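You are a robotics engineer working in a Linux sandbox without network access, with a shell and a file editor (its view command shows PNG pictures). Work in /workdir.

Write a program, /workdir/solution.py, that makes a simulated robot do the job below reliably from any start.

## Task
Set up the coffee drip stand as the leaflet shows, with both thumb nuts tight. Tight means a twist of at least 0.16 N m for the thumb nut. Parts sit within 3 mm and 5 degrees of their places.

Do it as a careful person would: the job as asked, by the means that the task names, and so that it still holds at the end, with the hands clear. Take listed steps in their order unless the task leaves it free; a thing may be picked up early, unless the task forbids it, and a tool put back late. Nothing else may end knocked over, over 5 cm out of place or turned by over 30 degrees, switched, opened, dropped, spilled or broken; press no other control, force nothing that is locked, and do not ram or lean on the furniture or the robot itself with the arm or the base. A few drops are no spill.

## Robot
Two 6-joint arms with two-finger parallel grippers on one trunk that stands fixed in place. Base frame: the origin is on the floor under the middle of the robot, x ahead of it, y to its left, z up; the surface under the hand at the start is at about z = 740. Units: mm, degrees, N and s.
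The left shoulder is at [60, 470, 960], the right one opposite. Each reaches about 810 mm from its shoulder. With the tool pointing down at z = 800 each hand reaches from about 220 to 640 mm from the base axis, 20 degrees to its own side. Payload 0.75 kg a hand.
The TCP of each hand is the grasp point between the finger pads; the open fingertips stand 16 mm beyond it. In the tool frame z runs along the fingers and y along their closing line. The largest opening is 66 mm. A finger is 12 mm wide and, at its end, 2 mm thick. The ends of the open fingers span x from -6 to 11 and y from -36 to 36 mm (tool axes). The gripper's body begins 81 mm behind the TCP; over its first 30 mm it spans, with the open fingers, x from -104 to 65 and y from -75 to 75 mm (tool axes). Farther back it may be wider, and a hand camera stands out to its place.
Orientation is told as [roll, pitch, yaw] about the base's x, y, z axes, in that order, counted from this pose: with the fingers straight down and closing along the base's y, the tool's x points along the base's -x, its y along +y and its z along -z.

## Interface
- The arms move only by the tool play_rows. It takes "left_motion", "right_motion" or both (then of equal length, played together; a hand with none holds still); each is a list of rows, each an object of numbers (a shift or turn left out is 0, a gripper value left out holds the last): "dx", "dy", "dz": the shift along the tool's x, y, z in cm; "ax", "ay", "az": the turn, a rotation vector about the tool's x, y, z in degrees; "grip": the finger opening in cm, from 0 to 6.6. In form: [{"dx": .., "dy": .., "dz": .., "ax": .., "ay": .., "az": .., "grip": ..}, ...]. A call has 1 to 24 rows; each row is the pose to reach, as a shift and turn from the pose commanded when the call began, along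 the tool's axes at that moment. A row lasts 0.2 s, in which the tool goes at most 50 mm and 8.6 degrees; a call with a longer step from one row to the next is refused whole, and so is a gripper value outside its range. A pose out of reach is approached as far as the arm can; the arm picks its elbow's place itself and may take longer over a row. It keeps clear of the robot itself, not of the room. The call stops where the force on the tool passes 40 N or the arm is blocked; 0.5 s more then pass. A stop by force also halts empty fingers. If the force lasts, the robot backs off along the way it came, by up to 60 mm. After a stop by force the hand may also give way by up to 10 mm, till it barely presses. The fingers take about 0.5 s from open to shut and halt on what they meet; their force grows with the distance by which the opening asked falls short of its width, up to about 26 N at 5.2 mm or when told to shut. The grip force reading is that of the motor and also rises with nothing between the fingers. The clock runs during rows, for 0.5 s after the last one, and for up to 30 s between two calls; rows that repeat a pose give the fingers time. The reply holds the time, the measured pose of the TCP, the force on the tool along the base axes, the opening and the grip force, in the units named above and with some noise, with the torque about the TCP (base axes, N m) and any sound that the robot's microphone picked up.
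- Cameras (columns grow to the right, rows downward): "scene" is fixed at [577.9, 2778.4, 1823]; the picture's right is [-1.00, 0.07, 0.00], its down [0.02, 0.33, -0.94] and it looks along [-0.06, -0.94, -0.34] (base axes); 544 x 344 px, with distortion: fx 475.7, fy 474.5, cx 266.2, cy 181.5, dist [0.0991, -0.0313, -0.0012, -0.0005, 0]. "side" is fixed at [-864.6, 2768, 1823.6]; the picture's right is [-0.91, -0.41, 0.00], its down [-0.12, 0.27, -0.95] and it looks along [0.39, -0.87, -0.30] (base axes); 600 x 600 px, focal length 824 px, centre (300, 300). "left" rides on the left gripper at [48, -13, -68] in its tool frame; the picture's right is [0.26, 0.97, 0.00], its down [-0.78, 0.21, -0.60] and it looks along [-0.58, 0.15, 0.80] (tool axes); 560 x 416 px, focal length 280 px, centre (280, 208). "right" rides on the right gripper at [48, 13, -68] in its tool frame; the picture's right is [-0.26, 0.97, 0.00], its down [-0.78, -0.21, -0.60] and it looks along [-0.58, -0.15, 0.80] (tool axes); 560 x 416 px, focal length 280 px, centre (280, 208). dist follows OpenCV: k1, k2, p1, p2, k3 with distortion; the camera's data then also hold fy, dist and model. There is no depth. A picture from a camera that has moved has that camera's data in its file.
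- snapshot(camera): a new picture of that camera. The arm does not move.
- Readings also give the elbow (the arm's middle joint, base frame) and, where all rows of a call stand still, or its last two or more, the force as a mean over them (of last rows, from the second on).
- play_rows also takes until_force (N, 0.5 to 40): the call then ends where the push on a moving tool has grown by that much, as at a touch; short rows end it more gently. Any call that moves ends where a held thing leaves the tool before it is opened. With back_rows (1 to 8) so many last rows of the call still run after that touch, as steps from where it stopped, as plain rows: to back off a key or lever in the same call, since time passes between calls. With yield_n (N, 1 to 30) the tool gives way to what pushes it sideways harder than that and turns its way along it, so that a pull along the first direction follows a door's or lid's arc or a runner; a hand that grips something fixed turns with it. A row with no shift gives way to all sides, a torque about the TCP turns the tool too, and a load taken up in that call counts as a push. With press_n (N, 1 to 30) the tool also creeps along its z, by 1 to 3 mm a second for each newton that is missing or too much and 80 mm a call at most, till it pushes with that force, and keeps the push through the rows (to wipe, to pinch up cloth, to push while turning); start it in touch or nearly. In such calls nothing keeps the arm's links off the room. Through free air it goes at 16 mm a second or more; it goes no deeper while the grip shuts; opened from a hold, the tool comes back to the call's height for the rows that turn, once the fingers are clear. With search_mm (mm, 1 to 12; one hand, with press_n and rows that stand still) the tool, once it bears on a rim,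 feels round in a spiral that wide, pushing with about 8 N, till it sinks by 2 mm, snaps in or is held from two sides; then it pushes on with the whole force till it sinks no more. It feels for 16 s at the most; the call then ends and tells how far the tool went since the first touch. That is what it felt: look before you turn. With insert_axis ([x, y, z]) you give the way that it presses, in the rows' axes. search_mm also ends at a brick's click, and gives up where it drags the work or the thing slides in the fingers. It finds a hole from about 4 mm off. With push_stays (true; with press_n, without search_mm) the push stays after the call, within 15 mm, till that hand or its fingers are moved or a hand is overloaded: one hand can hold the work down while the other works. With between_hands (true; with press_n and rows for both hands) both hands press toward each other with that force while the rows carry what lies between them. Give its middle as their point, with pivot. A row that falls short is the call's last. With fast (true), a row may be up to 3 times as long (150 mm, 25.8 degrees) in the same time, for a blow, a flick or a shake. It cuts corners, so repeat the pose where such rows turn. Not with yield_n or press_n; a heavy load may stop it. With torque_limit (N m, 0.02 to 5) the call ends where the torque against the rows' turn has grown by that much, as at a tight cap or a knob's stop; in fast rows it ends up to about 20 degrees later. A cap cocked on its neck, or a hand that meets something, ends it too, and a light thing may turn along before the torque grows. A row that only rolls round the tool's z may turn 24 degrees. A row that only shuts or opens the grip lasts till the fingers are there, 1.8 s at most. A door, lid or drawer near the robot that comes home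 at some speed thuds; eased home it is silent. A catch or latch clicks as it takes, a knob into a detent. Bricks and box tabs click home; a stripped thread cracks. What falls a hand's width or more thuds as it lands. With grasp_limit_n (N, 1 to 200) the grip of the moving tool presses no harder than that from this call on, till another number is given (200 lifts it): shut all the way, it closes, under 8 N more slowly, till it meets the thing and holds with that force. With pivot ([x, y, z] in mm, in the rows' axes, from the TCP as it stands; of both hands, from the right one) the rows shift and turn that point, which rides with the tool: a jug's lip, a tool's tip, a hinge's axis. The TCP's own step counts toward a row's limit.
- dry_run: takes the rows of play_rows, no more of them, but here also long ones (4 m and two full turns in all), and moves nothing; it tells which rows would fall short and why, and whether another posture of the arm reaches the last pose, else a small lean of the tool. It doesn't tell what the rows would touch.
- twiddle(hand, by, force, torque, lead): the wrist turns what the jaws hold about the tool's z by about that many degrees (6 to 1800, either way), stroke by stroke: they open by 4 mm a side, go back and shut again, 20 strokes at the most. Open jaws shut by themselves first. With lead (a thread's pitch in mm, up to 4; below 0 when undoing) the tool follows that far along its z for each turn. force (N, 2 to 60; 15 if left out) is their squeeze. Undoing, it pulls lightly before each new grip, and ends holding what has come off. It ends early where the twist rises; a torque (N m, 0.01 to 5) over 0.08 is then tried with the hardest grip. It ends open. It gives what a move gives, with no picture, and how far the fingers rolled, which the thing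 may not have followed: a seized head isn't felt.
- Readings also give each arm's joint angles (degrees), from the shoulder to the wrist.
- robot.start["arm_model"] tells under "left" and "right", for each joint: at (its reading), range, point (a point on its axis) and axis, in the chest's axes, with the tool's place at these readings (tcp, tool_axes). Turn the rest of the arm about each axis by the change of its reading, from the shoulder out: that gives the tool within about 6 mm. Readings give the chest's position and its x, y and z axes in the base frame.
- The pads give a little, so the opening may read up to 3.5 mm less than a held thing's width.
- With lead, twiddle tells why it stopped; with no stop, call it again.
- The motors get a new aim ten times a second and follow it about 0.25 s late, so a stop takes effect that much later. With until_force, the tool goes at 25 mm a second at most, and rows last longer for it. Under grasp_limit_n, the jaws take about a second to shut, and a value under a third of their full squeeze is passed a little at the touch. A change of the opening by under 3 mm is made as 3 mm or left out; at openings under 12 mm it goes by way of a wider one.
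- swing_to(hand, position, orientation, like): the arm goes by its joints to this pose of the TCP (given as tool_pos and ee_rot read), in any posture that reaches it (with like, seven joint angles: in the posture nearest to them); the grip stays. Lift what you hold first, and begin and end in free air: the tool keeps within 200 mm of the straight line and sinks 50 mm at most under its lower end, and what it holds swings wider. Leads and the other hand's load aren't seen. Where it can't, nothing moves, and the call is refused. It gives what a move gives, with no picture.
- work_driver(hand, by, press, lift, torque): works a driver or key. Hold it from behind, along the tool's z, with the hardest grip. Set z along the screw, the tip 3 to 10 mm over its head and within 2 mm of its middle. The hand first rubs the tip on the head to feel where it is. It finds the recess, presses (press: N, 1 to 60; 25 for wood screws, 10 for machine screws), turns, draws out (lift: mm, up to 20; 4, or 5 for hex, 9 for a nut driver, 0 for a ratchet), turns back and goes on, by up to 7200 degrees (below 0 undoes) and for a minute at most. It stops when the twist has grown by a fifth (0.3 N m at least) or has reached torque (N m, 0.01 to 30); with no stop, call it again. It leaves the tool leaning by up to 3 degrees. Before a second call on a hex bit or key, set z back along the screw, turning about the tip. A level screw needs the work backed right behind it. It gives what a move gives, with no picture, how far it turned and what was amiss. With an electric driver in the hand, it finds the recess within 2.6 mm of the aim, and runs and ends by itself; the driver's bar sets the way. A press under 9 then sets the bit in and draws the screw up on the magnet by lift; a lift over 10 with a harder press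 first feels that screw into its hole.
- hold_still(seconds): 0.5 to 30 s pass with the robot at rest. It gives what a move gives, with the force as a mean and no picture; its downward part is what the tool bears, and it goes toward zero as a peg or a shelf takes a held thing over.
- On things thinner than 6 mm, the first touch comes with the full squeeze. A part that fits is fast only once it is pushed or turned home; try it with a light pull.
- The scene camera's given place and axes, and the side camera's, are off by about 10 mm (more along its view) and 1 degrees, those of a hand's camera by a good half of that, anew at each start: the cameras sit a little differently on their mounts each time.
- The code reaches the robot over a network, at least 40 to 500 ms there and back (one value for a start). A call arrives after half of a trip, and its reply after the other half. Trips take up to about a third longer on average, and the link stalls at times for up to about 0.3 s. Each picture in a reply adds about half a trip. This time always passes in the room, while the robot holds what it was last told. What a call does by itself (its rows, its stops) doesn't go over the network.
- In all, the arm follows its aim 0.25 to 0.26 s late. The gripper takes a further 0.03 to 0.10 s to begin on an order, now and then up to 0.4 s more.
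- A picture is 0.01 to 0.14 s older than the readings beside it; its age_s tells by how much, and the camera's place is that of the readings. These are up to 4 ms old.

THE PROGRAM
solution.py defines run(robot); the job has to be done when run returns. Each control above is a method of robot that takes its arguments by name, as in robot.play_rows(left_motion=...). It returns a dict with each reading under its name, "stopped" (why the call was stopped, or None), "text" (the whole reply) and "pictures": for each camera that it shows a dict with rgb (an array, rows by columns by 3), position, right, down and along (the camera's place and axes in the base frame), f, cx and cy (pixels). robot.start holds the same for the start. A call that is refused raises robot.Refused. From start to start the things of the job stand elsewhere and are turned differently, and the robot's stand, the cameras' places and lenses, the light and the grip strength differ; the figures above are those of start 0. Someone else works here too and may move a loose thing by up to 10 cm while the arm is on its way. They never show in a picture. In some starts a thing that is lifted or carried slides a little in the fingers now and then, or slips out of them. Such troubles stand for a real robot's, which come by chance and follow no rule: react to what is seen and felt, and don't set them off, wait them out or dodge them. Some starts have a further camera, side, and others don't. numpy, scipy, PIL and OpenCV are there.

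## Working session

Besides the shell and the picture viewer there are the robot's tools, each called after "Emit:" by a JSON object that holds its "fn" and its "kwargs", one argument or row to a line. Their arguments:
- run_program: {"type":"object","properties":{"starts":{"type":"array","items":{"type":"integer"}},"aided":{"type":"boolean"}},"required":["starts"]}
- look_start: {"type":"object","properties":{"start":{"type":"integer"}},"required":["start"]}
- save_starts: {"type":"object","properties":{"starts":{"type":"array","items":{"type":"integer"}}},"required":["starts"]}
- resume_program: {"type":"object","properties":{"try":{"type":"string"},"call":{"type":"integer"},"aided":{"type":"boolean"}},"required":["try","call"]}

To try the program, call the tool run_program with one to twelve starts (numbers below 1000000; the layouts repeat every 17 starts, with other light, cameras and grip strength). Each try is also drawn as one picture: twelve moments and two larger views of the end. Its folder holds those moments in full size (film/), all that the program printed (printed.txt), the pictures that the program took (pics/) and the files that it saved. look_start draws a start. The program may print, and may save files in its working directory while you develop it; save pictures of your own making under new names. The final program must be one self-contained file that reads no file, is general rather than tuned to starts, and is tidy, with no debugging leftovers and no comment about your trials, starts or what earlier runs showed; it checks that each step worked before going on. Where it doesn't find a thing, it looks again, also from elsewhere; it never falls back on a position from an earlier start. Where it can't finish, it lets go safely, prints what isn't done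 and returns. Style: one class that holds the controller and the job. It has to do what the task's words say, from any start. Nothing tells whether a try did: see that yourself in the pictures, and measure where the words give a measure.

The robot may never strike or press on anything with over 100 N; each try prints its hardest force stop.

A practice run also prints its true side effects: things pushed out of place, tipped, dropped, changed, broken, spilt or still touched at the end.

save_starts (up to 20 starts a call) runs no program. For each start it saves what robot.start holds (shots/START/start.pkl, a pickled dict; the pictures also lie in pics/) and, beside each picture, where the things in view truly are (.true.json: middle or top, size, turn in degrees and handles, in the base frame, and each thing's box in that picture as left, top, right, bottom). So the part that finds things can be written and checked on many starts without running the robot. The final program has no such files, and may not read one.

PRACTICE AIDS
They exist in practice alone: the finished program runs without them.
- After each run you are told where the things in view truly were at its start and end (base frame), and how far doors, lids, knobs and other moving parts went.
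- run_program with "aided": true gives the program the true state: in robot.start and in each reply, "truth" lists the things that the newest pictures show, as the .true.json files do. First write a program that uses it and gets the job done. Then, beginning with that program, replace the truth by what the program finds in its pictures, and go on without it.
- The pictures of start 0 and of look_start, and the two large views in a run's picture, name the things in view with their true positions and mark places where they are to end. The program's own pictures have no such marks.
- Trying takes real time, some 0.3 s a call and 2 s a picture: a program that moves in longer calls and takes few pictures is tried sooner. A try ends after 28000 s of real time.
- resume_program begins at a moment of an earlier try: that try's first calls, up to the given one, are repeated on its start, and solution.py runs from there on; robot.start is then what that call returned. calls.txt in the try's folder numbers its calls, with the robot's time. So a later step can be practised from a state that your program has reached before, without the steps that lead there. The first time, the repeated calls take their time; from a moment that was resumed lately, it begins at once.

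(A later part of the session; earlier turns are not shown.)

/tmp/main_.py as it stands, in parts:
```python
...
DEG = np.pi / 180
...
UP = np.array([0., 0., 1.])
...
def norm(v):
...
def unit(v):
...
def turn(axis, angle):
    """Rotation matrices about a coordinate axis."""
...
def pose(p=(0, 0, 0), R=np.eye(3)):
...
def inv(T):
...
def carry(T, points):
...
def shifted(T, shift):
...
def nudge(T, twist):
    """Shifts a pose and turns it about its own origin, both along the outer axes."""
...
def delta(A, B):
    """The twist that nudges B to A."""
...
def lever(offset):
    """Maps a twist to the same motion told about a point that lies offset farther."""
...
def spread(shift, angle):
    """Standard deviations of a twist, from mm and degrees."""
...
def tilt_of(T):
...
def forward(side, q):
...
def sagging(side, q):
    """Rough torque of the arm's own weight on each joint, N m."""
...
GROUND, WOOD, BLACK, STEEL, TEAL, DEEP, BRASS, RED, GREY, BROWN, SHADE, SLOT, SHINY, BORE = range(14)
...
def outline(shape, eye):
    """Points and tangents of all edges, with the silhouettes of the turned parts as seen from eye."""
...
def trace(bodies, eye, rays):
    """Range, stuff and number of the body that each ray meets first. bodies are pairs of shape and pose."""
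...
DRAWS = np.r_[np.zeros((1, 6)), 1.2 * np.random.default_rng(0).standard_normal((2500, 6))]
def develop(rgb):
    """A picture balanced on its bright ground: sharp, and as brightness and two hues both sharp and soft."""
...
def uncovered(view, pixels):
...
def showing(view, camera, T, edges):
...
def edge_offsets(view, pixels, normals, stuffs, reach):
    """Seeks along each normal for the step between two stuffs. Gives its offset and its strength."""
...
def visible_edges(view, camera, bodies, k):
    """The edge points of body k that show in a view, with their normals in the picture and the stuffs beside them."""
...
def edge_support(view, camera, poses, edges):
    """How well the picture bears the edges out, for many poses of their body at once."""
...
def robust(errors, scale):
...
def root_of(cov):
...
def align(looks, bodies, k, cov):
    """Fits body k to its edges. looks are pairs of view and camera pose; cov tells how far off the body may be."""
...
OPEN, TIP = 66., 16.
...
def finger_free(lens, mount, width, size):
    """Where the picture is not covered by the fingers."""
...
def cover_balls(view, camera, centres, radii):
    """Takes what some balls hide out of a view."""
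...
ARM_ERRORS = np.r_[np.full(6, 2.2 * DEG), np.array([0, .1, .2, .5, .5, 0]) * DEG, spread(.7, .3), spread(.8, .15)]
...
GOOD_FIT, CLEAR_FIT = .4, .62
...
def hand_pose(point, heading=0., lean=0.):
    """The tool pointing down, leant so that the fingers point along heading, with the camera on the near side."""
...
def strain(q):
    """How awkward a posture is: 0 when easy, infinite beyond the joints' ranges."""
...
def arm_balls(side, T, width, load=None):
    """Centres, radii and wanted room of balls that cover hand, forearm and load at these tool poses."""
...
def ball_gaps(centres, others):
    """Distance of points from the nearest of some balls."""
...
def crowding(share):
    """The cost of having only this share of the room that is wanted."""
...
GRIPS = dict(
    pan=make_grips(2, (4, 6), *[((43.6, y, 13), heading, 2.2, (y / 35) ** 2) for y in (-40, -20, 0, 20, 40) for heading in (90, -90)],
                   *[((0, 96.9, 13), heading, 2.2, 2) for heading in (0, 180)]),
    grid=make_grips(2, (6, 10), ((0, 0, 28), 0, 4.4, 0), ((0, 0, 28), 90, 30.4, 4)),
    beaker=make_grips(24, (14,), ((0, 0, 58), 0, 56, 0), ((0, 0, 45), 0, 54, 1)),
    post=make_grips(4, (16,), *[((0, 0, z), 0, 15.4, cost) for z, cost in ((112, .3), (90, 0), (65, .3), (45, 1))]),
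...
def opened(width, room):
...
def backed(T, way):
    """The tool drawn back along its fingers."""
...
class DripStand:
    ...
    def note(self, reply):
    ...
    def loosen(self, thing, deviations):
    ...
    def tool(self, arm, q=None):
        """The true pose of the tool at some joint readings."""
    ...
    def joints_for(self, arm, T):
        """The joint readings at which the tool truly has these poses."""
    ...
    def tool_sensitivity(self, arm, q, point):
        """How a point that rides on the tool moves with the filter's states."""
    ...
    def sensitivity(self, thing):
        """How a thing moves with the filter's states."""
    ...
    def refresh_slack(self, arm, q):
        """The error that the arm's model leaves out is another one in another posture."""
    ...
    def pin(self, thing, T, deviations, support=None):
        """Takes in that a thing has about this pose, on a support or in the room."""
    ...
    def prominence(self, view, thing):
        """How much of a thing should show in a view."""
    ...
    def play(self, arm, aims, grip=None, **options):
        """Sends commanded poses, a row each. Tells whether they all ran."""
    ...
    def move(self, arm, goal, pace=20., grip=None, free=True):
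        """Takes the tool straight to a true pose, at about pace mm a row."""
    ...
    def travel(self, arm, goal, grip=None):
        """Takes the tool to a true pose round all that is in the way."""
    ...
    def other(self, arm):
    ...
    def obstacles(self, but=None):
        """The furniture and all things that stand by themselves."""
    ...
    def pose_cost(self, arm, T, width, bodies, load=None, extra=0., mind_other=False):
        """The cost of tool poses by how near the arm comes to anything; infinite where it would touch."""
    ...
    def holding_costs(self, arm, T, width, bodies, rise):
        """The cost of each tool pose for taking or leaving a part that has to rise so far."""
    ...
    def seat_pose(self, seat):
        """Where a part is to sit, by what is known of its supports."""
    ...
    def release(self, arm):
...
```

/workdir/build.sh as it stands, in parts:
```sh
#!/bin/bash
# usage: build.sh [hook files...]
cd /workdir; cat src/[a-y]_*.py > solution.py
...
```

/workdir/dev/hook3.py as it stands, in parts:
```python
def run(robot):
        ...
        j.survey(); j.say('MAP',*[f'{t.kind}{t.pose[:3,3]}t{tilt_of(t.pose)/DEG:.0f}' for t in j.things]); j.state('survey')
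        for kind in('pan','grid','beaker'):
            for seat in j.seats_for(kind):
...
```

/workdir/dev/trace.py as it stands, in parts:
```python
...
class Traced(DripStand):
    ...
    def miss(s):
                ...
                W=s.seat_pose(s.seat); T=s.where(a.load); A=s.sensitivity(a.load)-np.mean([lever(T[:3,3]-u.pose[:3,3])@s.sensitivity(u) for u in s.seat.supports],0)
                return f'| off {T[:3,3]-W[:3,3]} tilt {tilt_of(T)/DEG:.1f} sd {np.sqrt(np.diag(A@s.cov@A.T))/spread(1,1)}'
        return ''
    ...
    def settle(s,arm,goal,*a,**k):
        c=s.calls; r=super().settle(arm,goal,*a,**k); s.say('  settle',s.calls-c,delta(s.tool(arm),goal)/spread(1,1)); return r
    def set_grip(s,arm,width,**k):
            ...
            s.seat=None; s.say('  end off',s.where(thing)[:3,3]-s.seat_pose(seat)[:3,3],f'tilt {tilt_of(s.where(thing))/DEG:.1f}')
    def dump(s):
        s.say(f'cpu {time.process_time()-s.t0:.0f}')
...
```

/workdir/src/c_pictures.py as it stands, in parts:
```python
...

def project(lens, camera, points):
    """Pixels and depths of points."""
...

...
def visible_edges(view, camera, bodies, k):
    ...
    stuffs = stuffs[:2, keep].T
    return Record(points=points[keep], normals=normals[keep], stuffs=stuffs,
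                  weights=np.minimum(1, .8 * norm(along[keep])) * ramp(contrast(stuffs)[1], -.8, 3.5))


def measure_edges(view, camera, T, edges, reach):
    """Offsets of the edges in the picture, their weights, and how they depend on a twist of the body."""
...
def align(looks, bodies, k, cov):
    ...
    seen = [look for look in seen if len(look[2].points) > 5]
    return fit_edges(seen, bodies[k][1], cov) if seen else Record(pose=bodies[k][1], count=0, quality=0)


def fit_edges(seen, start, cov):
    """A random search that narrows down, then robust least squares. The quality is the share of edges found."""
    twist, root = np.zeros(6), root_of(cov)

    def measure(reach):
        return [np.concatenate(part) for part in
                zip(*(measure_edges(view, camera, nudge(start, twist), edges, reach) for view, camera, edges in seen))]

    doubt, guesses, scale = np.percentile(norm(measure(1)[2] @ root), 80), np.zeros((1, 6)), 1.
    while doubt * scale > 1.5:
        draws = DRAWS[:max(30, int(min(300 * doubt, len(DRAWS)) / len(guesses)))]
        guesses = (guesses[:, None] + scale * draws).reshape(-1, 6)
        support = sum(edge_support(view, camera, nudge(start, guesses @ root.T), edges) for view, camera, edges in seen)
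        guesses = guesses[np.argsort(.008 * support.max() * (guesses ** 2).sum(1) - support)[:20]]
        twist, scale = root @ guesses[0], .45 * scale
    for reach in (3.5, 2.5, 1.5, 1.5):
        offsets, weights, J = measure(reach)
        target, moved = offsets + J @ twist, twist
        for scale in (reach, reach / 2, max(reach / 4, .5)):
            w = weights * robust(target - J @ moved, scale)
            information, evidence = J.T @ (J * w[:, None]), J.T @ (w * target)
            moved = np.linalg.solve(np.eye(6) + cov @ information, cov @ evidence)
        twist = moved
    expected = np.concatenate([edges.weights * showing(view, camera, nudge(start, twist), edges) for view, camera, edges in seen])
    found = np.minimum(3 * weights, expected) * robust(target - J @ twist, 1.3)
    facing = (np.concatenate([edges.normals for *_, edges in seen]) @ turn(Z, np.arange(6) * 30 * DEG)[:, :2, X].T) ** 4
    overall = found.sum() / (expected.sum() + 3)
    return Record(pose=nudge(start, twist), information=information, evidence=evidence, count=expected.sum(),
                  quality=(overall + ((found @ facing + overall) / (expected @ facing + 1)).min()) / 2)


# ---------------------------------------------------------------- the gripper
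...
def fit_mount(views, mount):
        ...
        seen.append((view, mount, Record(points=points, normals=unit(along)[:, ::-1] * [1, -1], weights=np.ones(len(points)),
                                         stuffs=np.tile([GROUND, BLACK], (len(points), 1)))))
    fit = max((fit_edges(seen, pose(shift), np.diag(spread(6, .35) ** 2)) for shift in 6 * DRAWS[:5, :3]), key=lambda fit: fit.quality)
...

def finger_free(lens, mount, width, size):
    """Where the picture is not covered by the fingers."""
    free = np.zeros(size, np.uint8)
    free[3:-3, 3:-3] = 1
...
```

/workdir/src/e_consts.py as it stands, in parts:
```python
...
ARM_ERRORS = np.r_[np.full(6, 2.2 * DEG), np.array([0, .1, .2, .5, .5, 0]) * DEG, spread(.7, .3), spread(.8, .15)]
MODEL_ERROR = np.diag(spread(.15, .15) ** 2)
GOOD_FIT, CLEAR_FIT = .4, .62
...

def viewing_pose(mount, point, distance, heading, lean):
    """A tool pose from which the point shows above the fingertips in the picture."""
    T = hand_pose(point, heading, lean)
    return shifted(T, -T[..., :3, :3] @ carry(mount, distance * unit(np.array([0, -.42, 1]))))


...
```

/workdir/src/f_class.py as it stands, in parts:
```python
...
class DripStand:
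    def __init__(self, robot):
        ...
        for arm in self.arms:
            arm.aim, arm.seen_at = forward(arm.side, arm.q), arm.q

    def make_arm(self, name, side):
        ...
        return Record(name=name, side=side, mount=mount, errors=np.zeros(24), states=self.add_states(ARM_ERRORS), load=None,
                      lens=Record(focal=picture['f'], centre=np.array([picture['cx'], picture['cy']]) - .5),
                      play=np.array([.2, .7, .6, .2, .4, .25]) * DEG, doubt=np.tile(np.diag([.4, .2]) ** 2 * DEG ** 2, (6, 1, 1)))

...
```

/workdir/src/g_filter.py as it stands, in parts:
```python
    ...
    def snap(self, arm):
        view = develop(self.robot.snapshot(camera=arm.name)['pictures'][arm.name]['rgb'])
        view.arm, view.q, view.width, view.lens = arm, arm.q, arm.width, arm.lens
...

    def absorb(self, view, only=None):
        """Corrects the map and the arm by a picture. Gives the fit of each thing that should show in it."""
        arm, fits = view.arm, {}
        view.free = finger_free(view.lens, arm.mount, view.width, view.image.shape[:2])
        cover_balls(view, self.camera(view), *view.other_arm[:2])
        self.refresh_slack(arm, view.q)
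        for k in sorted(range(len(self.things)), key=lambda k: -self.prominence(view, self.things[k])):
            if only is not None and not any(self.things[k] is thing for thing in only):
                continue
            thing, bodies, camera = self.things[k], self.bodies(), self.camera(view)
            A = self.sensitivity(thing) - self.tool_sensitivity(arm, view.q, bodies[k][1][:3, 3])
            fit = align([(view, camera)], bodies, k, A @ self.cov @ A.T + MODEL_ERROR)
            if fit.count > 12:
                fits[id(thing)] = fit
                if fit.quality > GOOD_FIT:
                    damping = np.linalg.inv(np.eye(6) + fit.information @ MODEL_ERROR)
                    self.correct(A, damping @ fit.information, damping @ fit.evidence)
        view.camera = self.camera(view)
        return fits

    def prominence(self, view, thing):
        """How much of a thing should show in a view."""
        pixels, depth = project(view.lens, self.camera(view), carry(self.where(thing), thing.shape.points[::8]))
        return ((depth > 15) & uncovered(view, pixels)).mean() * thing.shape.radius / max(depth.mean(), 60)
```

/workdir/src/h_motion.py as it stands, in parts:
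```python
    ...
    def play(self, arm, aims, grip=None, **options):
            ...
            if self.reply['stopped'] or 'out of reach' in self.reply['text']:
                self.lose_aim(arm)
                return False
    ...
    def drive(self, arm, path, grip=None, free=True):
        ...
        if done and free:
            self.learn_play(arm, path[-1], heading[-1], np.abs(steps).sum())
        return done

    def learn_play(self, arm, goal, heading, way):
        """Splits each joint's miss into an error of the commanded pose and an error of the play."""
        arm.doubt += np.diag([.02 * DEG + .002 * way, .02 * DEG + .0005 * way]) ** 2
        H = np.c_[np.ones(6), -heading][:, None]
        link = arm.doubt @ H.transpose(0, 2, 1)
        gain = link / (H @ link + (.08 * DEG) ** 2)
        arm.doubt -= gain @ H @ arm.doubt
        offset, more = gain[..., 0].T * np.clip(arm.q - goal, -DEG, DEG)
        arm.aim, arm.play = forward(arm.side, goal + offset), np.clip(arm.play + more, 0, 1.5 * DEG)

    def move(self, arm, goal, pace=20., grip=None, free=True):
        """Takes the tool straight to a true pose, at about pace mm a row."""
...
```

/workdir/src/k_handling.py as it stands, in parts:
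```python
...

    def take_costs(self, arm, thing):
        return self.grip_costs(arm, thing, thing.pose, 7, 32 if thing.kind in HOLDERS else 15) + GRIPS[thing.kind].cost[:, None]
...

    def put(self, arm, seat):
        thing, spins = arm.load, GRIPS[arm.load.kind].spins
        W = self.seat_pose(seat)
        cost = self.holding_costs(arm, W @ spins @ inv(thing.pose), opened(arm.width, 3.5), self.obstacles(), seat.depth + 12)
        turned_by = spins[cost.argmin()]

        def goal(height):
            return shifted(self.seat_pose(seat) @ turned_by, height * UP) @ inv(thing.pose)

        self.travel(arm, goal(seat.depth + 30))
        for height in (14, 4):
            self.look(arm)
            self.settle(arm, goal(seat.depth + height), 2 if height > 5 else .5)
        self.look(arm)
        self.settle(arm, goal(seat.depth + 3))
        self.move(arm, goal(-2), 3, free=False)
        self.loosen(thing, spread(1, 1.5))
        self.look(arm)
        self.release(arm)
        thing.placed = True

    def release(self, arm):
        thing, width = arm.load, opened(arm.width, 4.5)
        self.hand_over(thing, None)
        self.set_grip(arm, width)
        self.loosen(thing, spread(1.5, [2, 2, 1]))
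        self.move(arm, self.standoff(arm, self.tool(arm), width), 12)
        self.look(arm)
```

```bash
cd /workdir && cat > dev/ed.py <<'E'
import glob
def sub(old,new,count=1):
    hits=[f for f in glob.glob('/workdir/src/*.py') if old in open(f).read()]
    assert len(hits)==1,(len(hits),old[:80])
    s=open(hits[0]).read(); assert count==0 or s.count(old)==count,(s.count(old),old[:80]); open(hits[0],'w').write(s.replace(old,new))
def redef(name,new):
    """replace a function or method by name"""
    import re
    for f in glob.glob('/workdir/src/*.py'):
        s=open(f).read(); m=re.search(r'^( *)def '+name+r'\(',s,re.M)
        if m:
            ind=len(m.group(1)); e=re.compile(r'\n\n*(?= {0,%d}\S)'%ind).search(s,m.end()); end=e.start() if e else len(s.rstrip('\n'))
            open(f,'w').write(s[:m.start()]+new.strip('\n')+s[end:] if new else s[:m.start()]+s[end:].lstrip('\n')); return
    raise KeyError(name)
E
python3 - <<'E'
exec(open('/workdir/dev/ed.py').read())
sub('''def project(lens, camera, points):''','''def halved(view):
    """The view at half the size, for things so near that their shapes' small faults would show."""
    small = {name: cv2.resize(getattr(view, name), None, fx=.5, fy=.5, interpolation=cv2.INTER_AREA) for name in ('image', 'tones', 'free')}
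    lens = Record(focal=view.lens.focal / 2, centre=view.lens.centre / 2 - .25)
    return Record(lens=lens, soft=cv2.GaussianBlur(small['tones'], (0, 0), 1.3), **small)


def project(lens, camera, points):''')
sub('''    return Record(points=points[keep], normals=normals[keep], stuffs=stuffs,
''','''    return Record(points=points[keep], normals=normals[keep], stuffs=stuffs, outward=((who[0] == k) * 1. - (who[1] == k))[keep],
''')
redef('measure_edges','''
def edge_slopes(lens, camera, T, edges):
    """How the edges move in the picture with a twist of their body, and with a likely swelling of its outline."""
    spots = carry(T, edges.points)
    pixels, depth = project(lens, camera, spots)
    depth = np.maximum(depth, 15)
    pull = np.c_[edges.normals * lens.focal, ((lens.centre - pixels) * edges.normals).sum(1)] / depth[:, None] @ camera[:3, :3].T
    return np.c_[pull, np.cross(spots - T[:3, 3], pull), edges.outward * np.hypot(.2, .25 * lens.focal / depth)]


def measure_edges(view, camera, T, edges, reach):
    """Offsets of the edges in the picture, their weights and their slopes."""
    pixels = project(view.lens, camera, carry(T, edges.points))[0]
    offsets, weights = edge_offsets(view, pixels, edges.normals, edges.stuffs, reach)
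    return offsets, weights * edges.weights * uncovered(view, pixels), edge_slopes(view.lens, camera, T, edges)


def weigh(slopes, weights, offsets):
    """Information and evidence on a twist whatever the swelling, and the swelling's slopes for a given twist."""
    H, g = slopes.T @ (slopes * weights[:, None]), slopes.T @ (weights * offsets)
    share = np.r_[H[6, :6], g[6]] / (H[6, 6] + 1)
    return H[:6, :6] - np.outer(H[6, :6], share[:6]), g[:6] - H[6, :6] * share[6], share
''')
redef('fit_edges','''
def fit_edges(seen, start, cov):
    """A random search that narrows down, then robust least squares. The quality is the share of edges found."""
    twist, root = np.zeros(6), root_of(cov)

    def measure(reach):
        return [np.concatenate(part) for part in
                zip(*(measure_edges(view, camera, nudge(start, twist), edges, reach) for view, camera, edges in seen))]

    doubt, guesses, scale = np.percentile(norm(measure(1)[2][:, :6] @ root), 80), np.zeros((1, 6)), 1.
    while doubt * scale > 1.5:
        draws = DRAWS[:max(30, int(min(300 * doubt, len(DRAWS)) / len(guesses)))]
        guesses = (guesses[:, None] + scale * draws).reshape(-1, 6)
        support = sum(edge_support(view, camera, nudge(start, guesses @ root.T), edges) for view, camera, edges in seen)
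        guesses = guesses[np.argsort(.008 * support.max() * (guesses ** 2).sum(1) - support)[:20]]
        twist, scale = root @ guesses[0], .45 * scale
    swelling = 0
    for reach in (3.5, 2.5, 1.5, 1.5):
        offsets, weights, slopes = measure(reach)
        offsets += slopes[:, :6] @ twist
        for scale in (reach, reach / 2, max(reach / 4, .5)):
            information, evidence, share = weigh(slopes, weights * robust(offsets - slopes @ np.r_[twist, swelling], scale), offsets)
            twist = np.linalg.solve(np.eye(6) + cov @ information, cov @ evidence)
            swelling = share[6] - share[:6] @ twist
    expected = np.concatenate([edges.weights * showing(view, camera, nudge(start, twist), edges) for view, camera, edges in seen])
    found = np.minimum(3 * weights, expected) * robust(offsets - slopes @ np.r_[twist, swelling], 1.3)
    facing = (np.concatenate([edges.normals for *_, edges in seen]) @ turn(Z, np.arange(6) * 30 * DEG)[:, :2, X].T) ** 4
    overall = found.sum() / (expected.sum() + 3)
    return Record(pose=nudge(start, twist), information=information, evidence=evidence, count=expected.sum(),
                  quality=(overall + ((found @ facing + overall) / (expected @ facing + 1)).min()) / 2)
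''')
sub("stuffs=np.tile([GROUND, BLACK], (len(points), 1))))","outward=0, stuffs=np.tile([GROUND, BLACK], (len(points), 1))))")
redef('correct','''
    def gain(self, cov, A, information):
        """Kalman gain for a measurement of the twist A @ states, and the covariance after it."""
        gain = cov @ A.T @ np.linalg.inv(np.eye(6) + information @ A @ cov @ A.T)
        cov = cov - gain @ information @ A @ cov
        return gain, (cov + cov.T) / 2

    def correct(self, A, information, evidence):
        gain, self.cov = self.gain(self.cov, A, information)
        step = gain @ evidence
        for arm in self.arms:
            arm.errors += step[arm.states]
        for thing in self.things:
            thing.pose = nudge(thing.pose, step[thing.states])
''')
sub('''        view = develop(self.robot.snapshot(''','''        self.note(self.robot.hold_still(seconds=.5))
        view = develop(self.robot.snapshot(''')
redef('absorb','''
    def absorb(self, view, only=None):
        """Corrects the map and the arm by a picture. Gives the fit of each thing that should show in it."""
        arm, fits = view.arm, {}
        view.free = finger_free(view.lens, arm.mount, view.width, view.image.shape[:2])
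        cover_balls(view, self.camera(view), *view.other_arm[:2])
        self.refresh_slack(arm, view.q)
        small = halved(view)
        for k in sorted(range(len(self.things)), key=lambda k: -self.prominence(view, self.things[k])):
            if only is not None and not any(self.things[k] is thing for thing in only):
                continue
            thing, bodies, camera = self.things[k], self.bodies(), self.camera(view)
            near = norm(carry(bodies[k][1], thing.shape.middle) - camera[:3, 3]) < 125
            A = self.sensitivity(thing) - self.tool_sensitivity(arm, view.q, bodies[k][1][:3, 3])
            fit = align([(small if near else view, camera)], bodies, k, A @ self.cov @ A.T + MODEL_ERROR)
            if fit.count > 12:
                fits[id(thing)] = fit
                if fit.quality > GOOD_FIT:
                    damping = np.linalg.inv(np.eye(6) + fit.information @ MODEL_ERROR)
                    self.correct(A, damping @ fit.information, damping @ fit.evidence)
        view.camera = self.camera(view)
        return fits
''')
# motion model
sub("MODEL_ERROR = ","""# Each joint's droop per N m, the play that friction gives it, and the scatter of where it comes to rest.
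DROOP, PLAY, SCATTER = np.array([[0, .17, .12, .4, .3, 0], [.11, 1, .45, .13, .17, .14], [.08, .12, .14, .18, .17, .18]]) * DEG
MODEL_ERROR = """)
sub("play=np.array([.2, .7, .6, .2, .4, .25]) * DEG, doubt=np.tile(np.diag([.4, .2]) ** 2 * DEG ** 2, (6, 1, 1)))","play=PLAY, doubt=np.eye(2) * ((.05 * DEG + .2 * PLAY) ** 2)[:, None, None])")
sub("            arm.aim, arm.seen_at = forward(arm.side, arm.q), arm.q\n","            arm.seen_at = arm.q\n            self.lose_aim(arm)\n")
redef('lose_aim','''
    def command_for(self, arm, q):
        return forward(arm.side, q - DROOP * sagging(arm.side, q))

    def lose_aim(self, arm):
        arm.aim = self.command_for(arm, arm.q)
        arm.doubt[:, 0, 0] += (.2 * DEG + PLAY) ** 2
''')
redef('drive','''
    def drive(self, arm, path, grip=None, free=True, **options):
        """Follows joint readings, a row each. Each joint is led by the play that its friction gives it."""
        steps = np.diff(np.vstack([arm.q, path]), axis=0)
        heading = np.sign(steps) * (np.abs(steps).sum(0) > .5 * SCATTER)
        led = path + heading * arm.play
        done = self.play(arm, self.command_for(arm, np.vstack([led, led[-1], path[-1]])), grip, **options)
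        if done and free:
            self.learn_play(arm, path[-1], heading[-1], np.abs(steps).sum())
        return done
''')
redef('learn_play','''
    def learn_play(self, arm, goal, heading, way):
        """Splits each joint's miss into an error of the commanded pose and an error of the play."""
        arm.doubt += np.diag([.03 * DEG + .0015 * way, .015 * DEG + .0007 * way]) ** 2 * (.5 + PLAY / DEG)[:, None, None] ** 2
        H = np.c_[np.abs(heading), -heading][:, None]
        link = arm.doubt @ H.transpose(0, 2, 1)
        gain = link / (H @ link + SCATTER[:, None, None] ** 2)
        arm.doubt -= gain @ H @ arm.doubt
        offset, more = gain[..., 0].T * np.clip(arm.q - goal, -2 * DEG, 2 * DEG)
        arm.aim, arm.play = self.command_for(arm, goal + offset), np.clip(arm.play + more, 0, 1.8 * DEG)
''')
redef('viewing_pose','''
def viewing_pose(mount, point, distance, heading, lean):
    """A tool pose from which the point shows above the fingertips in the picture."""
    return hand_pose(point, heading, lean) @ pose(-carry(mount, np.multiply.outer(distance, unit(np.array([0, -.42, 1])))))
''')
sub("    def take_costs(self","""    def doubt(self, thing, seat, cov):
        \"\"\"How far a held part may be off its seat, at both its ends, for all that is known.\"\"\"
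        W, held, total = self.seat_pose(seat), self.sensitivity(thing), 0
        for end, support in zip((-1, 1), (seat.supports[0], seat.supports[-1])):
            offset = end * W[:3, Y] * thing.shape.high[Y] * (thing.shape.high[Y] > 50)
            A = lever(offset) @ held - lever(W[:3, 3] + seat.depth * UP + offset - support.pose[:3, 3]) @ self.sensitivity(support)
            total += np.diag(A @ cov @ A.T) @ [1, 1, .15, 200, 200, 0] / 4
        return np.sqrt(total)

    def foreseen_doubt(self, arm, q, seat):
        \"\"\"The doubt that would be left after a picture by the free hand from these joint readings.\"\"\"
        holder, camera, bodies, cov = self.other(arm), self.tool(arm, q) @ arm.mount, self.bodies(), self.cov.copy()
        view = Record(lens=arm.lens, free=finger_free(arm.lens, arm.mount, OPEN, arm.lens.size))
        cover_balls(view, camera, *arm_balls(holder.side, self.tool(holder), holder.width)[:2])
        cov[arm.states[18:], arm.states[18:]] += ARM_ERRORS[18:] ** 2
        for k, thing in enumerate(self.things):
            wanted = any(thing is part for part in (holder.load, self.base, *seat.supports))
            edges = visible_edges(view, camera, bodies, k) if wanted else Record(points=[])
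            if len(edges.points) and edges.weights.sum() > 15:
                information = weigh(edge_slopes(arm.lens, camera, bodies[k][1], edges), .5 * edges.weights, 0)[0]
                A = self.sensitivity(thing) - self.tool_sensitivity(arm, q, bodies[k][1][:3, 3])
                cov = self.gain(cov, A, np.linalg.solve(np.eye(6) + information @ MODEL_ERROR, information))[1]
        return self.doubt(holder.load, seat, cov)

    def vantage(self, arm, seat, seated):
        \"\"\"A pose from which the free hand best sees the other's load go in, and the doubt that it would leave.\"\"\"
        holder, W = self.other(arm), self.seat_pose(seat)
        heading, lean, distance, along = self.dice.uniform([-150 * DEG, -20 * DEG, 150, -1], [150 * DEG, 65 * DEG, 330, 1], (1500, 4)).T
        points = W[:3, 3] + (seat.depth + 15) * UP + np.outer(along, W[:3, Y]) * holder.load.shape.high[Y]
        T = viewing_pose(arm.mount, points, distance, heading, lean)
        cost = strain(self.joints_for(arm, T))
        T, cost = T[cost < 2], cost[cost < 2]
        cost += self.pose_cost(arm, T, OPEN, self.obstacles(), extra=25)
        centres, radii, _ = arm_balls(arm.side, T, OPEN)
        for at in (self.tool(holder), seated, backed(seated, 70)):
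            cost += crowding((ball_gaps(centres, arm_balls(holder.side, at, holder.width, holder.load)) - radii).min(1) / 50)
        T, cost = T[cost < 2][:40], cost[cost < 2][:40]
        doubts = np.array([self.foreseen_doubt(arm, q, seat) for q in self.joints_for(arm, T)])
        return min(zip(T, doubts, doubts * (1 + .08 * cost)), key=lambda choice: choice[2], default=(None, np.inf))[:2]

    def take_costs(self""")
sub("lens=Record(focal=picture['f'], centre=np.array([picture['cx'], picture['cy']]) - .5),","lens=Record(focal=picture['f'], centre=np.array([picture['cx'], picture['cy']]) - .5, size=picture['rgb'].shape[:2]),")
sub("finger_free(view.lens, arm.mount, view.width, view.image.shape[:2])","finger_free(view.lens, arm.mount, view.width)")
sub("finger_free(arm.lens, arm.mount, OPEN, arm.lens.size)","finger_free(arm.lens, arm.mount, OPEN)")
sub("def finger_free(lens, mount, width, size):","def finger_free(lens, mount, width):")
sub("free = np.zeros(size, np.uint8)","free = np.zeros(lens.size, np.uint8)")
redef('put','''
    def put(self, arm, seat):
        thing, spins, helper = arm.load, GRIPS[arm.load.kind].spins, self.other(arm)
        W = self.seat_pose(seat)
        cost = self.holding_costs(arm, W @ spins @ inv(thing.pose), opened(arm.width, 3.5), self.obstacles(), seat.depth + 12)
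        turned_by = spins[cost.argmin()]

        def goal(height):
            return shifted(self.seat_pose(seat) @ turned_by, height * UP) @ inv(thing.pose)

        self.travel(arm, goal(seat.depth + 30))
        self.look(arm)
        self.settle(arm, goal(seat.depth + 14), 4)
        self.look(arm)
        for _ in range(2):
            doubt = self.doubt(thing, seat, self.cov)
            T, left = self.vantage(helper, seat, goal(0)) if doubt > .4 else (None, np.inf)
            if left < .8 * doubt:
                self.travel(helper, T, OPEN)
                self.look(helper)
        self.settle(arm, goal(seat.depth + 5), 1.2)
        self.look(helper)
        self.move(arm, goal(seat.depth - 3), 3, free=False)
        self.feel_in(arm)
        self.loosen(thing, spread(1, 1.5))
        self.look(helper)
        self.look(arm)
        self.release(arm)
        self.look(helper)
        thing.placed = True
        self.pin(thing, self.seat_pose(seat) @ turned_by, spread([1, 1, .3], [.3, .3, 1e3]), seat.supports[0])

    def feel_in(self, arm):
        down = [float(v) for v in -arm.aim[Z, :3]]
        self.play(arm, [arm.aim] * 5, press_n=6, search_mm=4, insert_axis=down)
''')
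E
sed -i 's/,s\[.width.\],(416,560))/,s["width"])/; s/centre=s\[.lens.\]\[1\])/centre=s["lens"][1],size=(416,560))/' dev/show.py
python3 - <<'E'
s=open('/workdir/dev/trace.py').read()
s=s.replace("    def dump(s):","""    def vantage(s,arm,seat,seated):
        t=time.process_time(); T,d=super().vantage(arm,seat,seated); s.say(f'  vantage {s.doubt(s.other(arm).load,seat,s.cov):.2f}->{d:.2f} cpu {time.process_time()-t:.1f}',None if T is None else T[:3,3]); return T,d
    def feel_in(s,arm,*a,**k):
        T=s.tool(arm); r=super().feel_in(arm,*a,**k); s.say('  feel',r,delta(s.tool(arm),T)/spread(1,1),s.reply[arm.name+'_ft_force'],[l for l in s.reply['text'].split('\\n') if not l.startswith(('left','right','chest','t:'))],s.miss()); return r
    def dump(s):""")
s=s.replace("s.say('  settle',s.calls-c,delta(s.tool(arm),goal)/spread(1,1))","s.say('  settle',s.calls-c,(delta(s.tool(arm),goal)/spread(1,1))[:3])")
s=s.replace("tilt {tilt_of(T)/DEG:.1f} sd {np.sqrt(np.diag(A@s.cov@A.T))/spread(1,1)}'","tilt {tilt_of(T)/DEG:.1f} sd {s.doubt(a.load,s.seat,s.cov):.2f}'")
open('/workdir/dev/trace.py','w').write(s)
s=open('/workdir/dev/hook3.py').read()
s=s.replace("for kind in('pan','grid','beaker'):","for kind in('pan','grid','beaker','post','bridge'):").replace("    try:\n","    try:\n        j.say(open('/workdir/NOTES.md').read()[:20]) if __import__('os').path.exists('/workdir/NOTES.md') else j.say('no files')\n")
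open('/workdir/dev/hook3.py','w').write(s)
E
./build.sh dev/trace.py dev/hook3.py
```

```text
1416 solution.py
```

Emit:
{"fn": "run_program", "kwargs": {
  "starts": [37],
  "aided": true
}}

```text
start 37: the program ran to its end; ended at 308 s after 173 calls; force stops 1, the hardest at 43 N; side effects: ds beaker1 is still touched; picture: runs/012_start37/film.png
truly, at the start (base frame, mm): drip pan middle [532.0, 305.0, 757.0], turned -90.0 degrees; drip grid middle [538.0, -275.0, 766.0], turned -90.0 degrees; stand bridge middle [318.0, 15.0, 762.0], turned -90.0 degrees; coffee brush middle [320.0, -360.0, 787.0], turned -90.0 degrees; coffee beaker middle [422.0, 230.0, 785.0], turned -90.0 degrees; filter cup middle [430.0, -195.0, 777.0], turned -90.0 degrees; press disc middle [340.0, -190.0, 767.0], turned -90.0 degrees; filter lid middle [288.0, -271.0, 761.0], turned -55.0 degrees; stand post middle [380.0, 415.0, 825.0], turned -90.0 degrees; coffee beaker middle [422.0, 320.0, 785.0], turned -90.0 degrees; filter cup middle [430.0, -283.0, 777.0], turned -90.0 degrees; press disc middle [383.0, -404.0, 767.0], turned -161.0 degrees; filter lid middle [299.0, 422.0, 761.0], turned -107.0 degrees; stand post middle [445.0, 415.0, 825.0], turned -90.0 degrees; thumb nut middle [282.0, 283.0, 755.0], turned 145.0 degrees; thumb nut middle [305.0, 226.0, 755.0], turned 39.0 degrees
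truly, at the end (base frame, mm): drip pan middle [462.0, 16.0, 775.0], turned -90.0 degrees; drip grid middle [463.0, 16.0, 788.0], turned -90.0 degrees; stand bridge middle [318.0, 15.0, 762.0], turned -90.0 degrees; coffee brush middle [320.0, -360.0, 787.0], turned -90.0 degrees; coffee beaker middle [463.0, -34.0, 821.0], turned -69.0 degrees; filter cup middle [430.0, -195.0, 777.0], turned -90.0 degrees; press disc middle [340.0, -190.0, 767.0], turned -90.0 degrees; filter lid middle [288.0, -271.0, 761.0], turned -55.0 degrees; stand post middle [380.0, 415.0, 825.0], turned -90.0 degrees; coffee beaker middle [424.0, 316.0, 788.0], turned -90.0 degrees; filter cup middle [430.0, -283.0, 777.0], turned -90.0 degrees; press disc middle [383.0, -404.0, 767.0], turned -161.0 degrees; filter lid middle [299.0, 422.0, 761.0], turned -107.0 degrees; stand post middle [445.0, 415.0, 825.0], turned -90.0 degrees; thumb nut middle [282.0, 283.0, 755.0], turned 145.0 degrees; thumb nut middle [305.0, 226.0, 755.0], turned 39.0 degrees
r().settle(arm,goal,*a,**k); s.say('  settle',s.calls-c,(delta(s.tool(arm),goal)/spread(1,1))[:3]); return r
                 ~~~~~~~~~~~~~~^^^^^^^^^^^^^^^^^
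  File "solution.py", line 1005, in settle
    raise RuntimeError('the %s arm was stopped' % arm.name)
RuntimeError: the left arm was stopped
```

```bash
cd /workdir && cut -c1-330 runs/012_start37/log.txt | head -120
```

```text
   0     0 # Notes (deadline 09
  46    76 MAP base[465.7  17.5 747.9]t0 bridge[323.3  16.5 755.8]t0 pan[536.1 308.2 748. ]t0 grid[ 545.2 -272.5  748.1]t0 lid[ 295.  -269.7  747.9]t0 lid[301.6 423.9 747.9]t0 beaker[425.7 322.7 747.9]t0 beaker[426.1 232.4 747.8]t0 post[384.3 418.6 747.9]t1 post[444.7 415.6 748. ]t0 holder[384.7 418.8 747.9]t0 holder[444.8 415.6
  46    76 STATE survey
  46    76 TAKE pan left cost 0.7 at [536.1 308.2 748. ] grip [43.6  0.5 12.8] lean 23 heading 90
  49    91   look l pan:0.91/139 beaker:0.64/44 
  50    93   settle 1 [ 0.3  0.5 -0.3]
  52    94   look l pan:0.91/127 beaker:0.77/16 
  54    97   settle 2 [-0.1 -0.  -0.3]
  55    98   grip 0 -> 2.4 f33.1 moved [-0.1  0.1 -0. ]
  58   101   look l *pan:0.94/83 | hand pan [ 0.   0.5 -0.1 -1.5 -0.1 -0.5] 
  58   101 PUT pan left [465.4  17.7 766.2]
  61   106   look l base:0.53/116 *pan:0.87/83 | hand pan [-0.1  0.6  0.  -1.6 -0.  -0.5] | off [-0.8  1.2 33.7] tilt 0.4 sd 1.03
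  62   108   settle 1 [-0.4 -0.1  1.8]
  64   109   look l base:0.61/114 *pan:0.87/82 | hand pan [-0.1  0.6  0.1 -1.6  0.  -0.5] | off [ 0.3 -0.2 21.3] tilt 0.2 sd 1.00
  64   109   vantage 1.00->0.37 cpu 0.6 [372.9  -8.  894.4]
  67   116   look r base:0.60/200 *pan:0.82/145 | hand pan [ 0.4  0.5 -0.1 -1.2  0.3 -0.3] | off [ 0.6 -0.7 22.2] tilt 0.5 sd 0.36
  69   119   settle 2 [ 0.3  0.8 -1. ]
  71   120   look r base:0.69/205 *pan:0.53/143 | hand pan [ 0.4  0.5 -0.2 -1.1  0.3 -0.3] | off [0.2 0.6 8.9] tilt 0.3 sd 0.30
  73   133   STOP stopped in row 5 (left hand): it sank and bears again, or is held from two sides; the commanded pose is now the measured one t: 133.2 left_tool_pos: [502.0, 19.4, 783.3] left_ee_rot: [-2.6, 22.2, 86.8] left_ft_force: [0.5, 0.9, 4.8] left_mean force: [-2.42, 2.2, 7.16] left_ft_torque: 
  73   133   feel None [-0.8 -0.4 -1.6 -1.5 -0.3  0.1] [0.5, 0.9, 4.8] ['the left tool went since the first touch: [-1.4, 0.1, -1.3]', 'stopped in row 5 (left hand): it sank and bears again, or is held from two sides; the commanded pose is now the measured one'] | off [-0.5 -1.3 -1.3] tilt 1.5 sd 0.31
  75   134   look r base:0.65/160 *pan:0.67/113 | hand pan [ 0.6  0.3 -0.  -0.1 -1.4 -0.1] | off [-0.5 -1.3 -1.3] tilt 1.3 sd 0.64
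  77   136   look l base:0.35/90 *pan:0.35/113 | hand pan [ 0.6  0.3 -0.  -0.1 -1.4 -0.1] | off [-0.6 -1.3 -1.4] tilt 1.3 sd 0.85
  78   137   grip 13 -> 12.0 f0.2 moved [-3.6 -0.8  0.5]
  81   140   look l base:0.56/186 pan:0.45/106 
  83   141   look r base:0.68/177 pan:0.80/88 
  83   141   end off [-1.1 -0.4  0. ] tilt 0.2
  83   141 STATE pan
  83   141 TAKE grid right cost 0.6 at [ 545.3 -272.1  748.1] grip [ 2.   0.  24.5] lean 23 heading 0
  87   152   look r grid:0.77/886 
  88   154   settle 1 [ 1.3 -2.3  0.2]
  90   155   look r grid:0.81/686 
  93   159   settle 3 [ 0.  -0.6  0.2]
  94   160   grip 0 -> 5.2 f32.9 moved [0.2 0.1 0.3]
  97   162   look r *grid:0.79/630 | hand grid [-0.7 -0.7 -0.1  0.1 -0.2  0.2] 
  97   162 PUT grid right [464.8  17.3 768.3]
 100   168   look r base:0.34/14 *grid:0.76/632 | hand grid [-0.7 -0.7 -0.1  0.1 -0.3  0.2] | off [ 0.8 -0.  45.7] tilt 0.1 sd 1.10
 101   170   settle 1 [-0.8  0.4  2.3]
 103   171   look r base:0.48/16 *grid:0.76/633 | hand grid [-0.8 -0.7 -0.1  0.1 -0.3  0.1] | off [-1.6  0.7 31.5] tilt 0.2 sd 0.83
 103   171   vantage 0.83->0.50 cpu 1.1 [284.1  29.2 913.3]
 107   180   look l *grid:0.67/455 | hand grid [-0.8 -0.7 -0.1  0.1 -0.2  0.1] | off [-0.8  1.4 33.1] tilt 0.3 sd 0.51
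 107   180   vantage 0.51->0.42 cpu 1.0 [487.  200.5 931.3]
 111   186   settle 4 [ 0.1 -0.5  0.2]
 113   187   look l *grid:0.71/473 | hand grid [-0.8 -0.7 -0.1  0.1 -0.2  0.1] | off [ 0.3 -0.6 20.9] tilt 0.2 sd 0.46
 115   205   STOP stopped in row 5 (right hand): it sank and bears again, or is held from two sides; the commanded pose is now the measured one t: 205.3 left_tool_pos: [280.3, 24.5, 914.2] left_ee_rot: [2.7, -52.2, -8.5] left_ft_force: [0.5, -0.3, -0.5] left_mean force: [0.14, -1.08, -0.86] left_ft_torq
 115   205   feel None [ 2.4  1.7 -6.8  0.9 -0.8  0.7] [4.3, 9.1, 7.5] ['the right tool went since the first touch: [0.2, -2.0, -3.3]', 'stopped in row 5 (right hand): it sank and bears again, or is held from two sides; the commanded pose is now the measured one'] | off [2.8 1.7 2. ] tilt 1.1 sd 0.46
 117   206   look l *grid:0.77/494 | hand grid [-0.7 -0.9 -0.2  0.8  0.9  0.1] | off [2.8 1.5 2.1] tilt 0.3 sd 0.56
 119   208   look r base:0.66/36 pan:0.88/30 *grid:0.78/626 | hand grid [-0.6 -0.9 -0.4  0.9  0.7  0.2] | off [2.5 1.2 2.2] tilt 0.1 sd 0.52
 120   209   grip 14 -> 14.4 f0.2 moved [ 0.   0.5 -1. ]
 123   212   look r base:0.48/148 pan:0.80/87 grid:0.76/879 
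 125   213   look l  
 125   213   end off [2.2 0.9 1.5] tilt 0.1
 125   213 STATE grid
 125   213 TAKE beaker left cost 0.3 at [426.2 232.6 747.8] grip [ 3.5  0.  50.8] lean 23 heading -90
 130   229   look l beaker:0.66/206 nut:0.76/24 
 131   231   settle 1 [-0.9  0.5 -2. ]
 133   232   look l beaker:0.76/175 
 134   234   settle 1 [ 0.3 -0.   1.6]
 135   236   grip 0 -> 54.4 f33.0 moved [-0.  -0.1  0.1]
 138   238   look l *beaker:0.55/128 | hand beaker [-0.  -0.  -0.6  0.1 -0.3 -0. ] 
 138   238 PUT beaker left [467.5 -33.6 784.1]
 141   245   look l base:0.85/53 pan:0.72/39 grid:0.66/95 *beaker:0.46/126 | hand beaker [ 0.3 -0.3 -0.8  0.3 -0.1 -0. ] | off [-2.5 -0.8 32.8] tilt 0.3 sd 0.47
 142   247   settle 1 [-0.7  1.  -5.7]
 144   248   look l base:0.56/59 pan:0.66/40 grid:0.67/131 *beaker:0.45/126 | hand beaker [ 0.4 -0.3 -0.8  0.3 -0.1 -0. ] | off [-1.2  1.6 10.8] tilt 0.6 sd 0.41
 144   248   vantage 0.41->0.28 cpu 1.1 [ 483.  -135.4  906.5]
 148   256   look r *beaker:0.52/120 | hand beaker [ 0.4 -0.3 -0.8  0.3 -0.  -0. ] | off [-1.2  1.  11.9] tilt 0.5 sd 0.30
 151   260   settle 3 [-0.5 -0.6  0.7]
 153   261   look r *beaker:0.53/120 | hand beaker [ 0.4 -0.3 -0.8  0.4 -0.  -0. ] | off [-0.6 -0.8  8.2] tilt 0.2 sd 0.26
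 155   281   feel None [ 5.7 -5.1 -0.9 -2.3 -0.8 -0.1] [2.5, -6.6, 12.3] ['the left tool went since the first touch: [4.0, -2.8, -0.7]'] | off [ 7.3 -7.5 -1.1] tilt 2.5 sd 0.27
 157   282   look r *beaker:0.25/99 | hand beaker [ 0.4 -0.3 -0.8  0.4 -0.  -0. ] | off [ 7.1 -7.7 -1.1] tilt 2.6 sd 1.13
 159   284   look l base:0.81/51 pan:0.77/42 grid:0.58/126 *beaker:0.34/113 | hand beaker [ 0.4 -0.3 -0.8  0.4 -0.  -0. ] | off [ 6.7 -7.3 -1. ] tilt 2.6 sd 1.15
 160   285   grip 63 -> 62.8 f0.3 moved [ 1.4  3.9 -7.2]
 163   289   look l base:0.65/88 pan:0.69/54 grid:0.55/260 beaker:0.28/175 
 165   290   look r beaker:0.44/144 
 165   290   end off [ 1.8 -0.4  0.9] tilt 1.8
 165   290 TAKE beaker left cost 0.0 at [425.6 323.1 748.1] grip [ 1.1  1.1 50.1] lean 8 heading -45
 170   303   look l beaker:0.59/192 post:0.72/23 holder:0.70/20 
 173   308   STOP stopped in row 5 (left hand): the force on the tool passed its limit at 43 N (the readings are from after the stop); the commanded pose is now the measured one t: 307.9 left_tool_pos: [426.9, 315.5, 839.9] left_ee_rot: [2.2, -9.5, -48.3] left_ft_force: [-0.9, 0.6, 3.6] left_ft_torque: [-0.16, 0.22, 0.0] left_wi
 173   308 Traceback (most recent call last):
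  File "solution.py", line 1413, in run
    j.take(t,p); j.put(p.arm,seat)
    ~~~~~~^^^^^
  File "solution.py", line 1383, in take
    T=s.where(thing)@plan.grip; s.say('TAKE',thing.kind,plan.arm.name,f'cost {plan.cost:.1f} at',s.where(thing)[:3,3],'grip',(plan.grip@[0,0,10,1])[:3],f'lean {180-tilt_of(T)/DEG:.0f} heading {np.arctan2(-T[0,1],T[1,1])/DEG:.0f}'); return super().take(thing,plan)
                                                                                                                                                                                                                                               ~~~~~~~~~~~~^^^^^^^^^^^^
  File "solution.py", line 1290, in take
    self.settle(arm, backed(self.where(thing) @ plan.grip, way), 3 if way else 1)
    ~~~~~~~~~~~^^^^^^^^^^^^^^^^^^^^^^^^^^^^^^^^^^^^^^^^^^^^^^^^^^^^^^^^^^^^^^^^^^
  File "solution.py", line 1379, in settle
    c=s.calls; r=super().settle(arm,goal,*a,**k); s.say('  settle',s.calls-c,(delta(s.tool(arm),goal)/spread(1,1))[:3]); return r
                 ~~~~~~~~~~~~~~^^^^^^^^^^^^^^^^^
  File "solution.py", line 1005, in settle
    raise RuntimeError('the %s arm was stopped' % arm.name)
RuntimeError: the left arm was stopped

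 173   308 cpu 24
```

```bash
cd /workdir && python3 dev/show.py 012 67 83 107 125 148 170
```

```text
(no output)
```

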